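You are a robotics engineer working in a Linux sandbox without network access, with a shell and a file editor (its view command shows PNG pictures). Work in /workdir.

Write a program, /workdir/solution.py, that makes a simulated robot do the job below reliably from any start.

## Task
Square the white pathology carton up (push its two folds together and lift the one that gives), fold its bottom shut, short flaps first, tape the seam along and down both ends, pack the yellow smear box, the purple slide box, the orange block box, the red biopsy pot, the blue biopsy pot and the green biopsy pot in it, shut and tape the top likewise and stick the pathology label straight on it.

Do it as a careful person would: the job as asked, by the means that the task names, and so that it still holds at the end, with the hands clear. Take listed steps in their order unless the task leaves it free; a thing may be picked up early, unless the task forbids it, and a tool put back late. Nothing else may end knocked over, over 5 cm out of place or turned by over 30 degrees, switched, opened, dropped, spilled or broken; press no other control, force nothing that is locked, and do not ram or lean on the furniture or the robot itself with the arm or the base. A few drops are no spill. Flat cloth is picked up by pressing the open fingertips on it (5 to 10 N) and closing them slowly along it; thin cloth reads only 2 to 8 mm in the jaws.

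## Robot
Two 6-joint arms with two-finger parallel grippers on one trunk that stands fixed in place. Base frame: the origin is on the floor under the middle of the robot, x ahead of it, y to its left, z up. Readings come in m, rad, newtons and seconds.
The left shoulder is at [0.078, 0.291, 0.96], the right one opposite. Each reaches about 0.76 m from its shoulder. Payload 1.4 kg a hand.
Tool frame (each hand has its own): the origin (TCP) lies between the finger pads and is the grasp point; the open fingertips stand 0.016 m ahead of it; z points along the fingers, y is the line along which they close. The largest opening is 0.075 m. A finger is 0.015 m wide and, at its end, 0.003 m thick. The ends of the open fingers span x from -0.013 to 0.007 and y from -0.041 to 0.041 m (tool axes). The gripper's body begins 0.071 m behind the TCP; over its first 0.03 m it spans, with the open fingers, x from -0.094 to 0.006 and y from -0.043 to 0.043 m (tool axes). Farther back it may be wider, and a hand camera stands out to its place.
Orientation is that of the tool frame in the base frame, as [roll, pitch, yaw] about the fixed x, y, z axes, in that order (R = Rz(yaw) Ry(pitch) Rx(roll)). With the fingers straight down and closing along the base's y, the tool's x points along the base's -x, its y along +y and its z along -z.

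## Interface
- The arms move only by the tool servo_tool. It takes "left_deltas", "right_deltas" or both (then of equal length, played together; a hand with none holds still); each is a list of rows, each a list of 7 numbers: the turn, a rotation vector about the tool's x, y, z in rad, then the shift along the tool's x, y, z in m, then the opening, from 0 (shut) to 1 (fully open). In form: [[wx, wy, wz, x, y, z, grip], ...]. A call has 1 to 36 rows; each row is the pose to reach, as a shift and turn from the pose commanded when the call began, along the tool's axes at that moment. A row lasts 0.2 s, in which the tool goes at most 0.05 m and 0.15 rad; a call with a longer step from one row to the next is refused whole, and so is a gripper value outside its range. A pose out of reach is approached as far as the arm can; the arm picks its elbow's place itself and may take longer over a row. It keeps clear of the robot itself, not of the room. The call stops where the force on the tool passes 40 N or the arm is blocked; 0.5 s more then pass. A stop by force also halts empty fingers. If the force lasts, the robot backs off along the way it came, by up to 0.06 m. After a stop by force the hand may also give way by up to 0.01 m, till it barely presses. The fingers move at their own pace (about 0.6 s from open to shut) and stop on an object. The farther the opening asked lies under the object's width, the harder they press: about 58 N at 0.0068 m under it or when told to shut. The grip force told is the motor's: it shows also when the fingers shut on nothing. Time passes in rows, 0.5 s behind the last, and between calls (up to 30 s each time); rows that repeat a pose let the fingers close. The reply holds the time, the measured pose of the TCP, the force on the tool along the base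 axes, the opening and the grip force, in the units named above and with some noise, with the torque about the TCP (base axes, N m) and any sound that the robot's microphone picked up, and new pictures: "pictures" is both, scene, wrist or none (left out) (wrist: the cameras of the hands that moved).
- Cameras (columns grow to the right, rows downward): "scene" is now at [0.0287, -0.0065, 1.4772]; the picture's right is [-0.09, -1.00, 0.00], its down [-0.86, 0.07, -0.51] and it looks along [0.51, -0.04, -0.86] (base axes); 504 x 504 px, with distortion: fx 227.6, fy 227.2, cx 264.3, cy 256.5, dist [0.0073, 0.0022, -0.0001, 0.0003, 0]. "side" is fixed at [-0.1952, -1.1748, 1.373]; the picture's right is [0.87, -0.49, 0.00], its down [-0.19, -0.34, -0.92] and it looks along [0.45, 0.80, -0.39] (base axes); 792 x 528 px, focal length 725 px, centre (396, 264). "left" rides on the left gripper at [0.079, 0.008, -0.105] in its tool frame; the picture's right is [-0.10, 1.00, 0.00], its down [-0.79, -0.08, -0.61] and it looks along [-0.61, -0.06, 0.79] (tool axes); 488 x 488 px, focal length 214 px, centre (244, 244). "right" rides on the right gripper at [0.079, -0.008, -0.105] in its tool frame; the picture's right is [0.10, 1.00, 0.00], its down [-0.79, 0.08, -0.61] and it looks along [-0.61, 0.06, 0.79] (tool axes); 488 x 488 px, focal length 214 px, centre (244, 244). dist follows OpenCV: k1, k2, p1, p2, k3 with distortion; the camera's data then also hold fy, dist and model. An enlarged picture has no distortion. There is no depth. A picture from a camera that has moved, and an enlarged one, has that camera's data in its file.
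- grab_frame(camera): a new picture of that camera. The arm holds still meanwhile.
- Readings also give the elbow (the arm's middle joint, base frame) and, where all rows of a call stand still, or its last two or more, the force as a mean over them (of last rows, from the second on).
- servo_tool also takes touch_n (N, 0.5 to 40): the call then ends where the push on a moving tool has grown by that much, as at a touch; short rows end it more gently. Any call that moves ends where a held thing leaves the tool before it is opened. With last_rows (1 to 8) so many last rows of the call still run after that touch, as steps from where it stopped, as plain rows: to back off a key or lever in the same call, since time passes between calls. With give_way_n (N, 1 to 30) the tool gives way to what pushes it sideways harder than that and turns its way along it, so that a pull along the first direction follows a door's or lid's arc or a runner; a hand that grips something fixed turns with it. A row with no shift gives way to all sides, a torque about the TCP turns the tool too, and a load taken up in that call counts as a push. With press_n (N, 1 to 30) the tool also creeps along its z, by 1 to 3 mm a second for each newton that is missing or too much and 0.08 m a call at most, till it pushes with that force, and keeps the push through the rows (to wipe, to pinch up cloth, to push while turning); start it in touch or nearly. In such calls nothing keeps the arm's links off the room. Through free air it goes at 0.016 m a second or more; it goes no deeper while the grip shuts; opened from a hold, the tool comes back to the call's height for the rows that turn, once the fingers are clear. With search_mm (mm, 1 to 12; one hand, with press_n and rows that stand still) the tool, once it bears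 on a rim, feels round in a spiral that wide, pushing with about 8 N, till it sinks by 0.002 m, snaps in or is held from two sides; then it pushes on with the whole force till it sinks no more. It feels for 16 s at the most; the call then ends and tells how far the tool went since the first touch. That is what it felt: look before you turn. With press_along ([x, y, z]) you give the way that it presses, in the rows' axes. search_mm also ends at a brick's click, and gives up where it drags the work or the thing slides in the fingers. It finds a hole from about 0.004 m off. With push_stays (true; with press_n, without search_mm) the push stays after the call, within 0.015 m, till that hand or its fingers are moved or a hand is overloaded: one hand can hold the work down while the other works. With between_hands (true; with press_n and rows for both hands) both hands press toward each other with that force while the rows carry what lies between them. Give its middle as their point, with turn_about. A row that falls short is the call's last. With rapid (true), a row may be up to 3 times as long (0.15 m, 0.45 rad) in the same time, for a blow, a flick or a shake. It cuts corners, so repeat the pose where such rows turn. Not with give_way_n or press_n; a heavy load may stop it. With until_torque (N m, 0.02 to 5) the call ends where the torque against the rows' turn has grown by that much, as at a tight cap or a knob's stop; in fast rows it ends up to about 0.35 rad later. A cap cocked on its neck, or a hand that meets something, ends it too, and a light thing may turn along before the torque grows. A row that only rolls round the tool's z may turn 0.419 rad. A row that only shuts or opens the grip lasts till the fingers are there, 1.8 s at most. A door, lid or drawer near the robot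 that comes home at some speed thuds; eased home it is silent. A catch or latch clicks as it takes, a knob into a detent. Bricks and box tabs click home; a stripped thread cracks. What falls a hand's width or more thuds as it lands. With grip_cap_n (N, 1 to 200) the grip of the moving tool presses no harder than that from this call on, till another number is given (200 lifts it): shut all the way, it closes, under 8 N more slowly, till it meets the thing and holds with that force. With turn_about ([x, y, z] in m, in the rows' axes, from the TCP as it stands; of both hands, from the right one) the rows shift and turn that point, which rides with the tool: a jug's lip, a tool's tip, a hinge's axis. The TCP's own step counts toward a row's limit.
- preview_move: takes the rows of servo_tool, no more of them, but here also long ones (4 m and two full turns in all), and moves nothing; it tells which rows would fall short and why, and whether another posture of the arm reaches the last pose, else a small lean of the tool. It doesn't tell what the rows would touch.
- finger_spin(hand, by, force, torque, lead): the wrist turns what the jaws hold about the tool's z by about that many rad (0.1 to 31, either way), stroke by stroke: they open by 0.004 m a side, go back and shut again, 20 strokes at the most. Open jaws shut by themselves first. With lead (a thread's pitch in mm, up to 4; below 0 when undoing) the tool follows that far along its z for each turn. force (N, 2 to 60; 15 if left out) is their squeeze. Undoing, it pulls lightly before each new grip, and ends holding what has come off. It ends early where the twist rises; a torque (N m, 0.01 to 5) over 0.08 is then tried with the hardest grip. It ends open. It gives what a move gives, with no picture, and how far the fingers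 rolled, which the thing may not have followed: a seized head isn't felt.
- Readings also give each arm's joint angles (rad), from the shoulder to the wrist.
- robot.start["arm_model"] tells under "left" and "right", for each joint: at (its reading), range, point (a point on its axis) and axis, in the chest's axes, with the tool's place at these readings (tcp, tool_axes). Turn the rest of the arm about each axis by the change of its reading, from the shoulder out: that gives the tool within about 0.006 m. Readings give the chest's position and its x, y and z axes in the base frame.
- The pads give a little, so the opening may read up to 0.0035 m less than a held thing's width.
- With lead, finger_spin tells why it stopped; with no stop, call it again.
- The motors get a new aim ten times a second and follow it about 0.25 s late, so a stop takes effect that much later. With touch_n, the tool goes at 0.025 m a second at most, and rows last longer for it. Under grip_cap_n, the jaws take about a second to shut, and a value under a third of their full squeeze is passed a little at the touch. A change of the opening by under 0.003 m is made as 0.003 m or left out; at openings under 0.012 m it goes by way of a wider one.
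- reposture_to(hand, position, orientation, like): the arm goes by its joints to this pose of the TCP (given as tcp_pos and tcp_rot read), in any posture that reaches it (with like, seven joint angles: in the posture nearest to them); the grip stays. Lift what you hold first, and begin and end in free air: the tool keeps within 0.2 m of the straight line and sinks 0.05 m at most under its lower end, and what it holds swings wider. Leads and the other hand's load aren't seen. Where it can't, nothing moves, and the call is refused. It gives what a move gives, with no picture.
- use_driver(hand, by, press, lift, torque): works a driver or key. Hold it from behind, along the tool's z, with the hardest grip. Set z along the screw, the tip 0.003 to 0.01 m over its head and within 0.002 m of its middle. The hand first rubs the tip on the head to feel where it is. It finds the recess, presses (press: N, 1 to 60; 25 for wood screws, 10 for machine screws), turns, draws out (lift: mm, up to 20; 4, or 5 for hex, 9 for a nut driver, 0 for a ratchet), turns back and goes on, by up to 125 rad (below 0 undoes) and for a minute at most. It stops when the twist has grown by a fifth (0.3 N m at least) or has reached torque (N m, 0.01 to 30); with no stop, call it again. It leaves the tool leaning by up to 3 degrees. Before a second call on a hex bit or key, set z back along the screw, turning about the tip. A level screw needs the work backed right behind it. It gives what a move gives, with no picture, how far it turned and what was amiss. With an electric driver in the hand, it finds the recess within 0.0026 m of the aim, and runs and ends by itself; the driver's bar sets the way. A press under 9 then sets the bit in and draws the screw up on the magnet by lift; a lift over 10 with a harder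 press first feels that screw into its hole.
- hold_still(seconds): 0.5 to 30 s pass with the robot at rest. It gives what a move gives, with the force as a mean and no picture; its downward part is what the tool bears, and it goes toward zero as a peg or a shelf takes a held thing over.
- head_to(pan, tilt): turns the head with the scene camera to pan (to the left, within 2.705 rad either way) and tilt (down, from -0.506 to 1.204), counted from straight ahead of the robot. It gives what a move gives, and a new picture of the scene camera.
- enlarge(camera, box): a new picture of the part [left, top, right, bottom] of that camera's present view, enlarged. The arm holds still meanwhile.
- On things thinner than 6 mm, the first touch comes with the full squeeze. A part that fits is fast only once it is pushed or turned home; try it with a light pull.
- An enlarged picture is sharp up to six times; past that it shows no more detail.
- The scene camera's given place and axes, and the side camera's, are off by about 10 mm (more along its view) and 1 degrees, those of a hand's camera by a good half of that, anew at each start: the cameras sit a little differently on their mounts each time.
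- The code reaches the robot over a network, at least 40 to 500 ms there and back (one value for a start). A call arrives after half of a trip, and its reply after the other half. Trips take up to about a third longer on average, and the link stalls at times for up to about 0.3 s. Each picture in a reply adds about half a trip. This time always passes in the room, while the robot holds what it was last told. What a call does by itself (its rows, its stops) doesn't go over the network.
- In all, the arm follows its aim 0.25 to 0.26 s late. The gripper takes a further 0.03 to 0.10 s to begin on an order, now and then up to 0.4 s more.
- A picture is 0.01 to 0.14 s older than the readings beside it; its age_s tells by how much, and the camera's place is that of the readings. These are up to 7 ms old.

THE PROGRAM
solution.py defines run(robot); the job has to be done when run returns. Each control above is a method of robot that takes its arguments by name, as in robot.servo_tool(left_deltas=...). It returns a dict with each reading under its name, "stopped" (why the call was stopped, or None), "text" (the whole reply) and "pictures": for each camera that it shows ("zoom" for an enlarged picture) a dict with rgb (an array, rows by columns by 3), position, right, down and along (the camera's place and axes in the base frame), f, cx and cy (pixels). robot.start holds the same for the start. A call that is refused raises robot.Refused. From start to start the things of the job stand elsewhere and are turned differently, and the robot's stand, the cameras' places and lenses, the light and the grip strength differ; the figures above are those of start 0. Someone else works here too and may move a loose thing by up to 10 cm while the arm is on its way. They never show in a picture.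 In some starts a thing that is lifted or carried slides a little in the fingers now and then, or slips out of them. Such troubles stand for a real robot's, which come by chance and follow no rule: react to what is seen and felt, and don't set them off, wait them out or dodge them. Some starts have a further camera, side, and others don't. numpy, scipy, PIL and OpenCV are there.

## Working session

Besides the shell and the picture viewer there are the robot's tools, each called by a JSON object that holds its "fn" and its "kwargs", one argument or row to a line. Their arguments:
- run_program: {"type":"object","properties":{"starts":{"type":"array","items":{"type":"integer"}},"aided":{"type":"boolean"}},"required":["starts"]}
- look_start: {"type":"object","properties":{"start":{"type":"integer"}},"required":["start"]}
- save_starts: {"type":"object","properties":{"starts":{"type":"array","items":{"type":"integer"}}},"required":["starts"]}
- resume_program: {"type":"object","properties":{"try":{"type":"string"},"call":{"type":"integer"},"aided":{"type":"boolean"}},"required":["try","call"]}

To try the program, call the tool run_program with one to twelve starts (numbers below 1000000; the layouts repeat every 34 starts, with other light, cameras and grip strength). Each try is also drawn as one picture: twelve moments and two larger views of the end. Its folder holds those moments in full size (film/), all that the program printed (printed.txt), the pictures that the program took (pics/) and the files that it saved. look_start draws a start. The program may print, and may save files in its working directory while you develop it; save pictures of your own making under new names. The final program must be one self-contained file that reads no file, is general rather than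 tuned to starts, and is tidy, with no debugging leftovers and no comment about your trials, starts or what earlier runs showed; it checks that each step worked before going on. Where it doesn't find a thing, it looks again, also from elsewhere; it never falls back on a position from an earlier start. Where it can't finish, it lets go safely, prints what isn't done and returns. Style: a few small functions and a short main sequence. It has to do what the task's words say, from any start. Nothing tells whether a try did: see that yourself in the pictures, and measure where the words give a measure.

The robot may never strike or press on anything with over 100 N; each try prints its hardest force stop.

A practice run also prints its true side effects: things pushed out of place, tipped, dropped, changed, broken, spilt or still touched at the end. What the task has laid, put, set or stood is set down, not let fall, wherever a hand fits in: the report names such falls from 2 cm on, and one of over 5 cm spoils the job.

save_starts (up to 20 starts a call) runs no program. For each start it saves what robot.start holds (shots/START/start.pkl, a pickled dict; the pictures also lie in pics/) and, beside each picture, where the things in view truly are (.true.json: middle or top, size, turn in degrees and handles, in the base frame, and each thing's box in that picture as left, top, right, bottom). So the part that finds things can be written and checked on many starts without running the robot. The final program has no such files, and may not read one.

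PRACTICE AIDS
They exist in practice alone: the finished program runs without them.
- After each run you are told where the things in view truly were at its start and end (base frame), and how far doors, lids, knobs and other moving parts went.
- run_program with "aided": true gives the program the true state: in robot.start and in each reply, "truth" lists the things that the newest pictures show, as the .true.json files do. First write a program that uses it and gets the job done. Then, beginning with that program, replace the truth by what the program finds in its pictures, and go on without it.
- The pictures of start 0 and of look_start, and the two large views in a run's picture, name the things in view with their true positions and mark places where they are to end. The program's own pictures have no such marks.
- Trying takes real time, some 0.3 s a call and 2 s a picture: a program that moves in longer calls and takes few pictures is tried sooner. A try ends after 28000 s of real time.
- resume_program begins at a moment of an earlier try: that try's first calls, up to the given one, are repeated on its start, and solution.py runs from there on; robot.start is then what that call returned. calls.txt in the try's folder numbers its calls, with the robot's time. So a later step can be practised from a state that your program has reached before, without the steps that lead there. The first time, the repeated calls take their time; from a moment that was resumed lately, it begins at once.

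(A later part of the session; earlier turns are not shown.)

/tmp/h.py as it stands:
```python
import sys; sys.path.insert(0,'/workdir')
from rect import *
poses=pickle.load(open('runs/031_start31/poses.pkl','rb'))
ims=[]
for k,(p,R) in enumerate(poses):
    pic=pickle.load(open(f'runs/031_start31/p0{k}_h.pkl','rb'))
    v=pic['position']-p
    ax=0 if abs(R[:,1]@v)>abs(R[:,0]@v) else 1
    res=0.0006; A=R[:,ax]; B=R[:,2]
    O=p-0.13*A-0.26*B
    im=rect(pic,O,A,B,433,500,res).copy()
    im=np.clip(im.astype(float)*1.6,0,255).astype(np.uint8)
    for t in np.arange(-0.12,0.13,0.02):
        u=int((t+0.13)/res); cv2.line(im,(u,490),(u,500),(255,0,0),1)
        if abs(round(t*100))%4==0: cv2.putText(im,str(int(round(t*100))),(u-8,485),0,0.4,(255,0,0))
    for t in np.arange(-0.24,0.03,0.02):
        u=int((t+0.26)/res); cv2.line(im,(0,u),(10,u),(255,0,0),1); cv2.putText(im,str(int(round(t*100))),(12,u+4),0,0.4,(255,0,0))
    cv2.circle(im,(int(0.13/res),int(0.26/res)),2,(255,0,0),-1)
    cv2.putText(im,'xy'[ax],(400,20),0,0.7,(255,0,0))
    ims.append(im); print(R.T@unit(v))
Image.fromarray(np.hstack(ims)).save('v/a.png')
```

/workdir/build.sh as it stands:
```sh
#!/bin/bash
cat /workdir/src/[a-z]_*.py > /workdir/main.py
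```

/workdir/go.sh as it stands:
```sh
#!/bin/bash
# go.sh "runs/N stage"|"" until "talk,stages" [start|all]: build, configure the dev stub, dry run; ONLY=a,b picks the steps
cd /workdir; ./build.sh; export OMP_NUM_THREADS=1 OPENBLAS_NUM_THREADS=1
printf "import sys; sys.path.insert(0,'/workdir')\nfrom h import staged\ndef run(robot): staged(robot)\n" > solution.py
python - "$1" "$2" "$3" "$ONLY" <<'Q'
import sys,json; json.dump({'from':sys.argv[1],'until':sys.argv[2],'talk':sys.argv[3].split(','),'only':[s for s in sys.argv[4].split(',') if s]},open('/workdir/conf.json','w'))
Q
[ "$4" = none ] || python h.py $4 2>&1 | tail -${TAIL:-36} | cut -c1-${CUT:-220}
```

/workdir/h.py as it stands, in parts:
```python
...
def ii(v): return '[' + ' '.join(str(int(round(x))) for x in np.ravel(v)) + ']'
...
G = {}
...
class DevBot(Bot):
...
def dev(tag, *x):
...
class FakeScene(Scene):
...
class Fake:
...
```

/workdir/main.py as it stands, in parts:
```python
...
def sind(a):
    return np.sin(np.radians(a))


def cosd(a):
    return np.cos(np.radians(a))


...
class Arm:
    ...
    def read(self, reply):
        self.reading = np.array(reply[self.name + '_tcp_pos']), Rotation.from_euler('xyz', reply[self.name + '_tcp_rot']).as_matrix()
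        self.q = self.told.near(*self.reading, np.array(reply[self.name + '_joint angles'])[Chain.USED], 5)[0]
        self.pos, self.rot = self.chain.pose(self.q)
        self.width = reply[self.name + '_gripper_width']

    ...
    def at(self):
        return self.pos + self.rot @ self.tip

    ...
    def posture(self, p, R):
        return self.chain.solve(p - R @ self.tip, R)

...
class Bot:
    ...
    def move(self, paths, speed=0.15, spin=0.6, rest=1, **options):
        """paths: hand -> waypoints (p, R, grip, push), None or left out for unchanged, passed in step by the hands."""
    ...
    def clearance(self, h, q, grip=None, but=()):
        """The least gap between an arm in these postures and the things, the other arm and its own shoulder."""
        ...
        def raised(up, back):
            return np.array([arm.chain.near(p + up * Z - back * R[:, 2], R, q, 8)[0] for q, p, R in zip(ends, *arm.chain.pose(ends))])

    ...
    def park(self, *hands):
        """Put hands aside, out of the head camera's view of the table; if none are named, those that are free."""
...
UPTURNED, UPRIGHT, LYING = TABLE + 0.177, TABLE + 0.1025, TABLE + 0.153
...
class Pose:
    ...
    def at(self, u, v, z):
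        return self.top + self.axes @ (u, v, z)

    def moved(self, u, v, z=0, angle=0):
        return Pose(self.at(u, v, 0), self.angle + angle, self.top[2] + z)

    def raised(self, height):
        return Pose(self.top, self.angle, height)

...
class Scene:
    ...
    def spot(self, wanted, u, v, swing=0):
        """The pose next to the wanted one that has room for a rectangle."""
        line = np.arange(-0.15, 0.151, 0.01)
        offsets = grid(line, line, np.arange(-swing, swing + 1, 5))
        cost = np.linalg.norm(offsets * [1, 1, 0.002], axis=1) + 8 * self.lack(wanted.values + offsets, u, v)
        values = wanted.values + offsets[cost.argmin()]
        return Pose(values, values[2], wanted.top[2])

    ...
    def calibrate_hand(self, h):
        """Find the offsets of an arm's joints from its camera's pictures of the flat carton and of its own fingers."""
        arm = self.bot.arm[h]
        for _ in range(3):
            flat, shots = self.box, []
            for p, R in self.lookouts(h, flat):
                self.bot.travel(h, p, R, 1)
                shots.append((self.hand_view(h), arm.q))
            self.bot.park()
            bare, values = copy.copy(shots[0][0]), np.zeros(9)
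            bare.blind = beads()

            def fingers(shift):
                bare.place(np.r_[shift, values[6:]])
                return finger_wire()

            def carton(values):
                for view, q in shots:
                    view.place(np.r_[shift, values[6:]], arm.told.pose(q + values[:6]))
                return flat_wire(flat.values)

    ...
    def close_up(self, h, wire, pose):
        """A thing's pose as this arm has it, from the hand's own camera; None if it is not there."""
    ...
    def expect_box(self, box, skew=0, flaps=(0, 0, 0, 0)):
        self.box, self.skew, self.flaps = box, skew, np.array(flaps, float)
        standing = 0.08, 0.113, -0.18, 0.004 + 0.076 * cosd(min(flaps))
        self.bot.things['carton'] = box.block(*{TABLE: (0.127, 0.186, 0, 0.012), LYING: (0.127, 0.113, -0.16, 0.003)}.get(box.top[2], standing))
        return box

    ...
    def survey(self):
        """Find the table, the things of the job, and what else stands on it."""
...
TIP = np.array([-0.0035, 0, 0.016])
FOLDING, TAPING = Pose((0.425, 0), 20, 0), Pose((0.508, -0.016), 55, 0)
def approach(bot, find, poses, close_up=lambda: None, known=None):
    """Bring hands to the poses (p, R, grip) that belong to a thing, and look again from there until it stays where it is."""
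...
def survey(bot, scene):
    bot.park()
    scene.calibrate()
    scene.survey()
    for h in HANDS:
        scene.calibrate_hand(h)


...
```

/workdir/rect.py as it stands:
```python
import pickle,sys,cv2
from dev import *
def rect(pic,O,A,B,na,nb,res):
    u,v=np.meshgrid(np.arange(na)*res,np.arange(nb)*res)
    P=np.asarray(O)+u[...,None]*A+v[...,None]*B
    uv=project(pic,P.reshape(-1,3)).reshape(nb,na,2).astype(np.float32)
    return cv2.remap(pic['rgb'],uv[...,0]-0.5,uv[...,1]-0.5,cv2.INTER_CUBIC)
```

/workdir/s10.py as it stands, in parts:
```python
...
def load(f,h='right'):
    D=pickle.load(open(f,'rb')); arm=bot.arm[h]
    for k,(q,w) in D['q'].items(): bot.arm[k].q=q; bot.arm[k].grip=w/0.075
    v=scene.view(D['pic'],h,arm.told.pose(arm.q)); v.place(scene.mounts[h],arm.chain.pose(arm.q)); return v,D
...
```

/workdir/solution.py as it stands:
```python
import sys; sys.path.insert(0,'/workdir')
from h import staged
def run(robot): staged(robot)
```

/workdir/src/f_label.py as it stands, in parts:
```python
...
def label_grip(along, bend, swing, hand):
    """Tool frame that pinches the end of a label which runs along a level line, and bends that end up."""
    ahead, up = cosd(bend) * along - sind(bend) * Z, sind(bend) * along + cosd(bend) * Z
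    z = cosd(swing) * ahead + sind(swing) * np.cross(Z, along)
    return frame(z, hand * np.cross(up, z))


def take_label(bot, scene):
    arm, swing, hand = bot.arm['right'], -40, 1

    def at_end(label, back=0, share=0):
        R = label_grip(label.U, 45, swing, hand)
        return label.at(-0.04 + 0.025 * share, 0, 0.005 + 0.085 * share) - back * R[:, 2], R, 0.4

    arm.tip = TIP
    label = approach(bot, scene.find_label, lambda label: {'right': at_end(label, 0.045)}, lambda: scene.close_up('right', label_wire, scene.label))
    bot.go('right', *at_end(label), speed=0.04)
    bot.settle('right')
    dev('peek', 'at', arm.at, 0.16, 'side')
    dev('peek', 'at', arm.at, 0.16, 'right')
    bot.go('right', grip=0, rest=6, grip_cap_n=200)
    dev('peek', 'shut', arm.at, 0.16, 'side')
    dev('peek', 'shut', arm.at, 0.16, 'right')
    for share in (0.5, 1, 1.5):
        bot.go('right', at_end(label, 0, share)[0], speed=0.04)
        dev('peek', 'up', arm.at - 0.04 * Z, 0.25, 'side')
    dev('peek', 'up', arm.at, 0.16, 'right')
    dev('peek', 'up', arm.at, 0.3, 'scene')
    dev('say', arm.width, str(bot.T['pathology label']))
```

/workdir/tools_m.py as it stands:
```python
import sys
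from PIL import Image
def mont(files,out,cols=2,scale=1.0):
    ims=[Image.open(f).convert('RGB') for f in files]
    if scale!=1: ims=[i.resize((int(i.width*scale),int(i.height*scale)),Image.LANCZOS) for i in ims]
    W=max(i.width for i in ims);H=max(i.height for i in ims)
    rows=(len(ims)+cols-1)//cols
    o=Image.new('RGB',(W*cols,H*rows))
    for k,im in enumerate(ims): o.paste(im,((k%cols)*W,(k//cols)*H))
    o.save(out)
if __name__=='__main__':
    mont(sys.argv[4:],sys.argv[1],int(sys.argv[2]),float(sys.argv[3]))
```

```bash
cd /workdir; python - <<'E'
s=open('src/f_label.py').read()
s=s.replace("""    label = approach(bot, scene.find_label, lambda label: {'right': at_end(label, 0.045)}, lambda: scene.close_up('right', label_wire, scene.label))
    bot.go('right', *at_end(label), speed=0.04)
""","""    bot.park()
    label = approach(bot, scene.find_label, lambda label: {'right': at_end(label.moved(0, 0, 0.035), 0.04)},
                     lambda: scene.close_up('right', label_wire, scene.label))
    bot.move({'right': [at_end(label, 0.03), at_end(label)]}, speed=0.05)
""")
open('src/f_label.py','w').write(s)
E
ONLY=take_label ./go.sh "runs/097_start31 gunback" take_label "take_label" 31
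```

```text
== take_label rgap=0.001@take_lab:1542 rslack=0.418@take_lab:1538 0.1s
```

{"fn": "resume_program", "kwargs": {
  "try": "runs/097_start31",
  "call": 852,
  "aided": true
}}

```text
start 31: the program ran to its end; ended at 1582 s after 25 calls; force stops 0; side effects: lab label is still touched; picture: runs/100_start31/film.png
truly, at the start (base frame, m): white pathology carton middle [0.418, -0.034, 0.742], turned -77.0 degrees; yellow smear box middle [0.347, 0.215, 0.755], turned 24.0 degrees; white pathology carton inside top [0.375, -0.044, 0.818], turned -77.0 degrees; purple slide box middle [0.283, 0.373, 0.759], turned 25.0 degrees; orange block box middle [0.315, 0.294, 0.761], turned 18.0 degrees; red biopsy pot middle [0.371, 0.408, 0.765], turned 22.0 degrees; blue biopsy pot middle [0.403, 0.33, 0.765], turned 22.0 degrees; green biopsy pot middle [0.435, 0.251, 0.765], turned 22.0 degrees; pathology label middle [0.34, -0.571, 0.815], turned -72.0 degrees; specimen tray middle [0.352, 0.309, 0.746], turned 22.0 degrees; white pathology carton left bottom flap middle [0.328, -0.019, 0.748], turned to 0.0 degrees (shut 90.0, open 0.0); white pathology carton front bottom flap middle [0.332, -0.054, 0.742], turned to 0.0 degrees (shut 90.0, open 0.0); white pathology carton left wall middle [0.41, 0.0, 0.748], turned to 2.0 degrees (shut 90.0, open 0.0); white pathology carton back bottom flap middle [0.366, -0.2, 0.751], turned to 0.0 degrees (shut 90.0, open 0.0); white pathology carton back wall middle [0.453, -0.18, 0.751], turned to 178.0 degrees (shut 90.0, open 0.0); white pathology carton left top flap middle [0.493, 0.02, 0.748], turned to 0.0 degrees (shut 90.0, open 0.0)
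truly, at the end (base frame, m): white pathology carton middle [0.476, -0.092, 0.792], turned 147.0 degrees; pathology label middle [0.357, -0.562, 0.913], turned -72.0 degrees; label feeder middle [0.365, -0.564, 0.777], turned -72.0 degrees; red tape gun middle [0.382, -0.38, 0.769], turned -9.0 degrees; pink patient top middle [0.607, -0.603, 0.784], its own corners (two of the hem, then the upper outer ends) [[0.616, -0.697, 0.744], [0.588, -0.593, 0.742], [0.736, -0.684, 0.752], [0.548, -0.672, 0.741]], the middle of its top edge [0.64, -0.493, 0.744], 12% lying open; specimen tray middle [0.352, 0.309, 0.746], turned 22.0 degrees; sponge middle [0.64, 0.62, 0.82]; disinfectant spray middle [0.63, 0.767, 0.917], turned 0.0 degrees
truly, parts that move: white pathology carton left bottom flap turns from 90 (shut) to 0 (open) degrees: 0 at the start, 0 to 0 on the way, 0 at the end; white pathology carton front bottom flap turns from 90 (shut) to 0 (open) degrees: 0 at the start, 0 to 90 on the way, 90 at the end; white pathology carton left wall turns from 90 (shut) to 0 (open) degrees: 2 at the start, 2 to 88.9 on the way, 88.9 at the end; white pathology carton back bottom flap turns from 90 (shut) to 0 (open) degrees: 0 at the start, 0 to 0 on the way, 0 at the end; white pathology carton back wall turns from 90 (shut) to 0 (open) degrees: 178 at the start, 178 to 178 on the way, 178 at the end; white pathology carton left top flap turns from 90 (shut) to 0 (open) degrees: 0 at the start, 0 to 90 on the way, 90 at the end; white pathology carton front top flap turns from 90 (shut) to 0 (open) degrees: 90.3 at the start, 90.3 to 90.3 on the way, 90.3 at the end; white pathology carton right top flap turns from 90 (shut) to 0 (open) degrees: 90 at the start, 90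 to 90 on the way, 90 at the end
   fit 0 label 0.99/122 [339 -570 18] 
   fit 1 close 0.77/124 [333 -571 18 -2] 
   2 at l[-5 -3 1]   3 at l[-5 -3 1]   4 shut l[-5 -3 1]   5 shut l[-5 -3 1]   6 up l[-5 -3 1]   7 up l[-5 -3 1]   8 up l[-6 -3 1]   9 up l[-6 -3 1]   10 up l[-6 -3 1]   0.0 {'name': 'pathology label', 'centre': [0.357, -0.562, 0.913], 'size': [0.076, 0.114, 0.0], 'yaw': -72.0, 'tilt': 54, 'foot_top_z': [0.867, 0.958]}
== take_label 877
```

```bash
cd /workdir; python tools_m.py v/a.png 3 0.65 runs/100_start31/p00[2-9]*.png runs/100_start31/p010*.png
```

```text
(no output)
```

View /workdir/v/a.png

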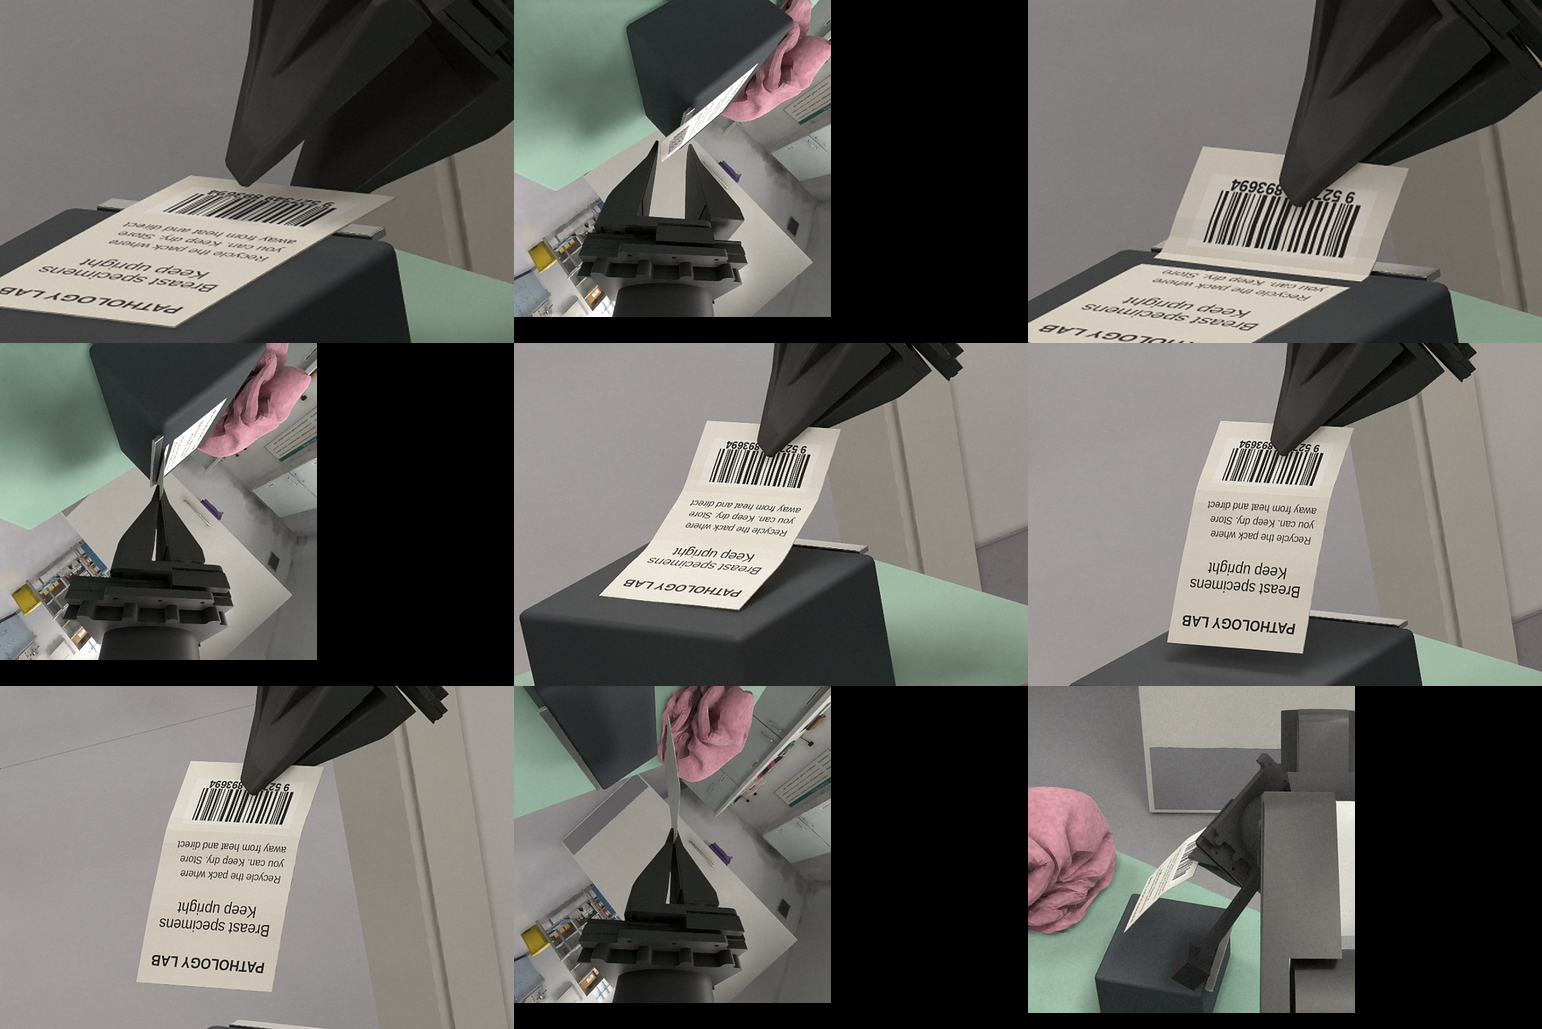

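```bash
cd /workdir; cat >> src/f_label.py <<'E'


def stick_label(bot, scene):
    arm, swing, hand, way, u = bot.arm['right'], -40, 1, 1, -0.034

    def laid(box, slope, bend, up=0):
        return box.at(u, way * (0.057 - 0.097 * cosd(slope)), 0.004 + 0.097 * sind(slope) + up), label_grip(way * box.V, bend, swing, hand), 0

    box = approach(bot, scene.find_box, lambda box: {'right': laid(box, 54, 45, 0.025)})
    dev('peek', 'over', arm.at - 0.04 * Z, 0.3, 'scene')
    dev('peek', 'over', arm.at, 0.3, 'right')
    dev('say', str(bot.T['pathology label']))
    bot.move({'right': [laid(box, 54, 45), laid(box, 40, 45)]}, speed=0.03)
    dev('peek', 'touch', box.top, 0.3, 'side')
    bot.move({'right': [laid(box, a, 45) for a in (28, 16, 8, 3)]}, speed=0.03)
    dev('peek', 'laid', box.top, 0.3, 'side')
    dev('say', str(bot.T['pathology label']))
    bot.go('right', grip=0.25, rest=4)
    dev('peek', 'open', box.top, 0.3, 'side')
    bot.go('right', arm.goal - 0.03 * way * box.V, speed=0.03)
    dev('peek', 'back', box.top, 0.3, 'side')
    bot.go('right', arm.goal + 0.04 * Z, speed=0.05)
    dev('peek', 'up', box.top, 0.3, 'side')
    dev('say', str(bot.T['pathology label']))
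E
GAPS=1 CUT=400 ONLY=stick_label ./go.sh "runs/100_start31 take_label" stick_label "stick_label" 31
```

```text
stick_la:1563 r 0.162 0.28 | stick_la:1565 r 0.117 0.29 | stick_la:1568 r 0.117 0.29 | FAIL stick_label stick_la:1570 the right hand cannot reach [ 0.547 -0.089  0.852] call 883
```

```bash
cd /workdir; sed -i 's/laid(box, a, 45) for a in (28/laid(box, a, 53) for a in (28/; s/arm.goal - 0.03 \* way \* box.V, speed/arm.goal - 0.035 * unit(arm.R[:, 2] * [1, 1, 0]), speed/' src/f_label.py; GAPS=1 CUT=400 ONLY=stick_label ./go.sh "runs/100_start31 take_label" stick_label "stick_label" 31
```

```text
stick_la:1563 r 0.162 0.28 | stick_la:1565 r 0.12 0.51 | stick_la:1568 r 0.12 0.51 | stick_la:1570 r 0.094 0.41 | stick_la:1572 r 0.125 0.26 | == stick_label rgap=0.094@stick_la:1570 rslack=0.264@stick_la:1572 0.1s
```

{"fn": "resume_program", "kwargs": {
  "try": "runs/100_start31",
  "call": 877,
  "aided": true
}}

```text
start 31: the program ran to its end; ended at 1615 s after 23 calls; force stops 0; side effects: none; picture: runs/101_start31/film.png
truly, at the start (base frame, m): white pathology carton middle [0.418, -0.034, 0.742], turned -77.0 degrees; yellow smear box middle [0.347, 0.215, 0.755], turned 24.0 degrees; white pathology carton inside top [0.375, -0.044, 0.818], turned -77.0 degrees; purple slide box middle [0.283, 0.373, 0.759], turned 25.0 degrees; orange block box middle [0.315, 0.294, 0.761], turned 18.0 degrees; red biopsy pot middle [0.371, 0.408, 0.765], turned 22.0 degrees; blue biopsy pot middle [0.403, 0.33, 0.765], turned 22.0 degrees; green biopsy pot middle [0.435, 0.251, 0.765], turned 22.0 degrees; pathology label middle [0.34, -0.571, 0.815], turned -72.0 degrees; specimen tray middle [0.352, 0.309, 0.746], turned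 22.0 degrees; white pathology carton left bottom flap middle [0.328, -0.019, 0.748], turned to 0.0 degrees (shut 90.0, open 0.0); white pathology carton front bottom flap middle [0.332, -0.054, 0.742], turned to 0.0 degrees (shut 90.0, open 0.0); white pathology carton left wall middle [0.41, 0.0, 0.748], turned to 2.0 degrees (shut 90.0, open 0.0); white pathology carton back bottom flap middle [0.366, -0.2, 0.751], turned to 0.0 degrees (shut 90.0, open 0.0); white pathology carton back wall middle [0.453, -0.18, 0.751], turned to 178.0 degrees (shut 90.0, open 0.0); white pathology carton left top flap middle [0.493, 0.02, 0.748], turned to 0.0 degrees (shut 90.0, open 0.0)
truly, at the end (base frame, m): white pathology carton middle [0.476, -0.092, 0.792], turned 147.0 degrees; pathology label middle [0.488, -0.054, 0.845], turned 57.0 degrees; white pathology carton front top flap middle [0.496, -0.06, 0.843], turned to 90.2 degrees (shut 90.0, open 0.0); white pathology carton left top flap middle [0.578, -0.067, 0.839], turned to 90.0 degrees (shut 90.0, open 0.0); white pathology carton back top flap middle [0.536, 0.006, 0.843], turned to 90.3 degrees (shut 90.0, open 0.0); white pathology carton left wall middle [0.61, -0.087, 0.792], turned to 88.9 degrees (shut 90.0, open 0.0); white pathology carton right top flap middle [0.455, 0.014, 0.839], turned to 90.0 degrees (shut 90.0, open 0.0); white pathology carton front bottom flap middle [0.496, -0.06, 0.742], turned to 90.0 degrees (shut 90.0, open 0.0); white pathology carton back wall middle [0.557, 0.039, 0.792], turned to 91.1 degrees (shut 90.0, open 0.0); white pathology carton back bottom flap middle [0.536, 0.006, 0.742], turned to 90.0 degrees (shut 90.0, open 0.0); white pathology carton right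 wall middle [0.422, 0.034, 0.792], turned to 88.9 degrees (shut 90.0, open 0.0); carton leaflet middle [0.834, -0.119, 0.873], turned -99.0 degrees; red tape gun middle [0.382, -0.38, 0.769], turned -9.0 degrees; specimen tray middle [0.352, 0.309, 0.746], turned 22.0 degrees; disinfectant spray trigger middle [0.63, 0.73, 0.979], turned to -0.0 degrees (shut 0.0, open 22.0); sponge middle [0.64, 0.62, 0.82]
truly, parts that move: white pathology carton left bottom flap turns from 90 (shut) to 0 (open) degrees: 0 at the start, 0 to 0 on the way, 0 at the end; white pathology carton front bottom flap turns from 90 (shut) to 0 (open) degrees: 0 at the start, 0 to 90 on the way, 90 at the end; white pathology carton left wall turns from 90 (shut) to 0 (open) degrees: 2 at the start, 2 to 88.9 on the way, 88.9 at the end; white pathology carton back bottom flap turns from 90 (shut) to 0 (open) degrees: 0 at the start, 0 to 90 on the way, 90 at the end; white pathology carton back wall turns from 90 (shut) to 0 (open) degrees: 178 at the start, 91.1 to 178 on the way, 91.1 at the end; white pathology carton left top flap turns from 90 (shut) to 0 (open) degrees: 0 at the start, 0 to 90 on the way, 90 at the end; white pathology carton front top flap turns from 90 (shut) to 0 (open) degrees: 90.3 at the start, 90.2 to 90.3 on the way, 90.2 at the end; white pathology carton right top flap turns from 90 (shut) to 0 (open) degrees: 90 at the start, 90 to 90 on the way, 90 at the end
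   2 over l[-6 -3 2]   3 over l[-6 -3 2]   {'name': 'pathology label', 'centre': [0.467, -0.043, 0.908], 'size': [0.076, 0.114, 0.0], 'yaw': 57.0, 'tilt': 54, 'foot_top_z': [0.862, 0.954]}
   4 touch l[-6 -3 2]   5 laid l[-6 -3 2]   {'name': 'pathology label', 'centre': [0.482, -0.051, 0.86], 'size': [0.076, 0.114, 0.0], 'yaw': 57.0, 'tilt': 1, 'foot_top_z': [0.844, 0.875]}
   6 open l[-6 -4 2]   7 back l[-6 -4 2]   8 up l[-6 -3 2]   {'name': 'pathology label', 'centre': [0.488, -0.054, 0.845], 'size': [0.076, 0.114, 0.0], 'yaw': 57.0, 'tilt': 0, 'foot_top_z': [0.844, 0.846]}
== stick_label 900
```

```bash
cd /workdir; python tools_m.py v/a.png 3 0.65 runs/101_start31/p00[2-8]*.png
```

```text
(no output)
```

View /workdir/v/a.png

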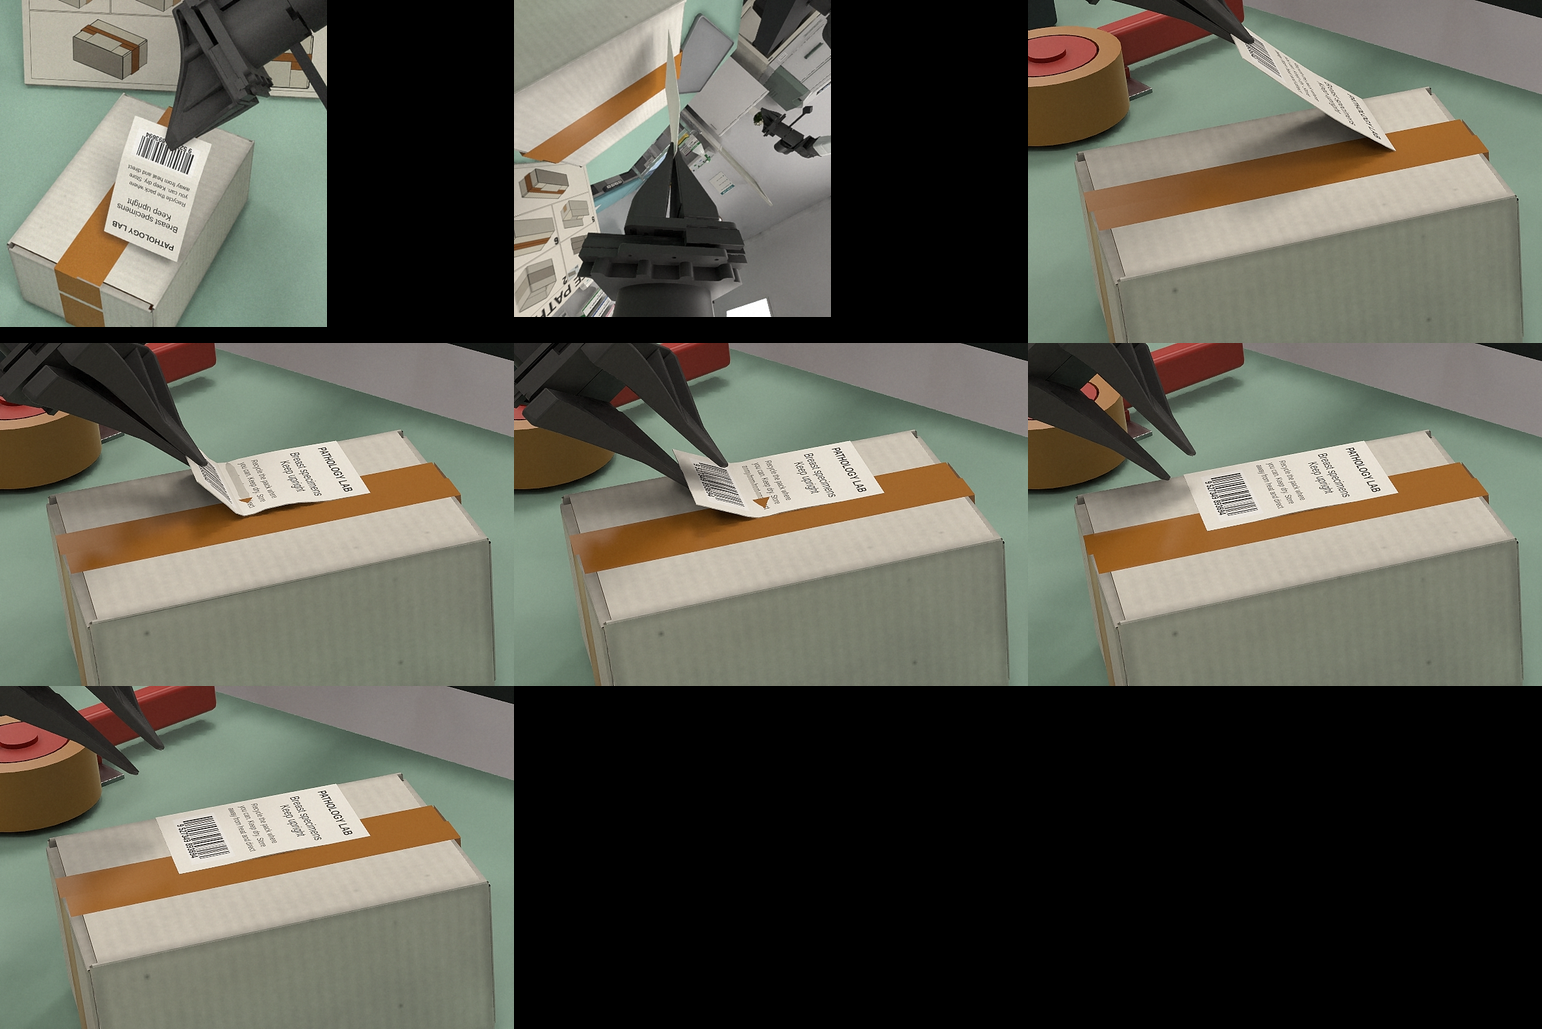

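```bash
cd /workdir
cat > t20.py <<'E'
import h, main as m, pickle, numpy as np, multiprocessing
from main import *
def one(n):
    rob = h.Fake(pickle.load(open(f'shots/{n}/start.pkl','rb'))); bot = h.DevBot(rob); rob.bot=bot; sc = h.FakeScene(bot); sc.layout=n; h.G.update(bot=bot,scene=sc); sc.survey(); bot.park()
    arm = bot.arm['right']; arm.tip=TIP; L = sc.label; box = sc.spot(TAPING.raised(UPRIGHT),0.0765,0.1115); sc.expect_box(box,0,[90]*4)
    def best(ps,Rs,but):
        out=(-1,0)
        for b,R in Rs:
            qs=[arm.posture(p,R) for p in ps]
            if all(q is not None for q in qs):
                g=bot.clearance('right',np.array(qs),0.4,but).min(); s=min(map(arm.chain.slack,qs))
                if s>0.05 and g>0.006: return b
        return 0
    row=[]
    for psi in (-50,-40,-30,-20,-10):
        a=best([L.at(-0.04,0,0.005),L.at(-0.07,0,0.035),L.at(-0.01,0,0.11)],[(b,label_grip(L.U,b,psi,1)) for b in (35,45,55,65,75)],('feeder',))
        c=best([box.at(-0.034,-0.04,0.01),box.at(-0.06,-0.06,0.01),box.at(-0.034,0,0.11)],[(b,label_grip(box.V,b,psi,1)) for b in (35,45,55,65,75,85)],('carton',))
        row.append(f'{a:2}/{c:2}')
    return n, h.ii(box.values*[100,100,1]), *row
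with multiprocessing.Pool(2) as pool:
    for r in pool.map(one, range(34)): print(*r)
E
OMP_NUM_THREADS=1 python t20.py 2>&1 | paste - - 
```

```text
0 [51 -2 55] 35/35 35/45 35/65 35/85 35/ 0	1 [51 -2 55] 35/35 35/45 35/65 35/85 35/ 0
2 [50 -2 55] 35/35 35/35 35/55 35/85 35/ 0	3 [50 -2 55] 45/35 35/35 35/55 35/85 35/ 0
4 [50 -2 55] 35/35 35/35 35/55 35/85 35/ 0	5 [50 6 55] 35/35 35/35 35/65 35/ 0 35/ 0
6 [50 -2 55] 45/35 35/35 35/55 35/85 35/ 0	7 [50 -2 55] 35/35 35/35 35/55 35/85 35/ 0
8 [50 -3 55] 35/35 35/35 35/55 35/85 35/ 0	9 [50 -2 55] 45/35 35/35 35/55 35/85 35/ 0
10 [50 -2 55] 35/35 35/35 35/55 35/85 35/ 0	11 [51 -6 55] 35/35 35/45 35/65 35/85 35/ 0
12 [50 -2 55] 55/35 45/35 35/55 35/85 35/ 0	13 [50 -2 55] 45/35 35/35 35/55 35/85 35/ 0
14 [50 -2 55] 35/35 35/35 35/55 35/85 35/ 0	15 [50 -1 55] 35/35 35/35 35/55 35/85 35/ 0
16 [51 -4 55] 35/35 35/45 35/65 35/85 35/ 0	17 [50 -2 55]  0/35 35/35 35/55 35/85 35/ 0
18 [51 -2 55] 45/35 35/45 35/65 35/85 35/ 0	19 [50 0 55]  0/35  0/35  0/55 65/85 65/ 0
20 [50 4 55]  0/35 55/35 55/65 55/ 0 55/ 0	21 [51 -2 55] 35/35 35/45 35/65 35/85 35/ 0
22 [50 -2 55] 45/35 35/35 35/55 35/85 35/ 0	23 [51 -4 55] 35/35 35/45 35/65 35/85 35/ 0
24 [51 -2 55] 35/35 45/45 45/65 35/85 35/ 0	25 [51 1 55]  0/35  0/35  0/65 35/ 0 35/ 0
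26 [46 8 55] 55/35 35/35 35/45 35/ 0 35/ 0	27 [50 -2 55] 45/35 35/35 35/55 35/85 35/ 0
28 [50 -2 55] 75/35 35/35 35/55 35/85 35/ 0	29 [51 -3 55] 45/35 35/45 35/65 35/85 35/ 0
30 [50 -2 55] 65/35 55/35 45/55 35/85 35/ 0	31 [50 -2 55] 35/35 35/35 35/55 35/85 35/ 0
32 [50 -2 55] 55/35 55/35 45/55 35/85 35/ 0	33 [50 -2 55]  0/35  0/35  0/55 35/85 35/ 0
```

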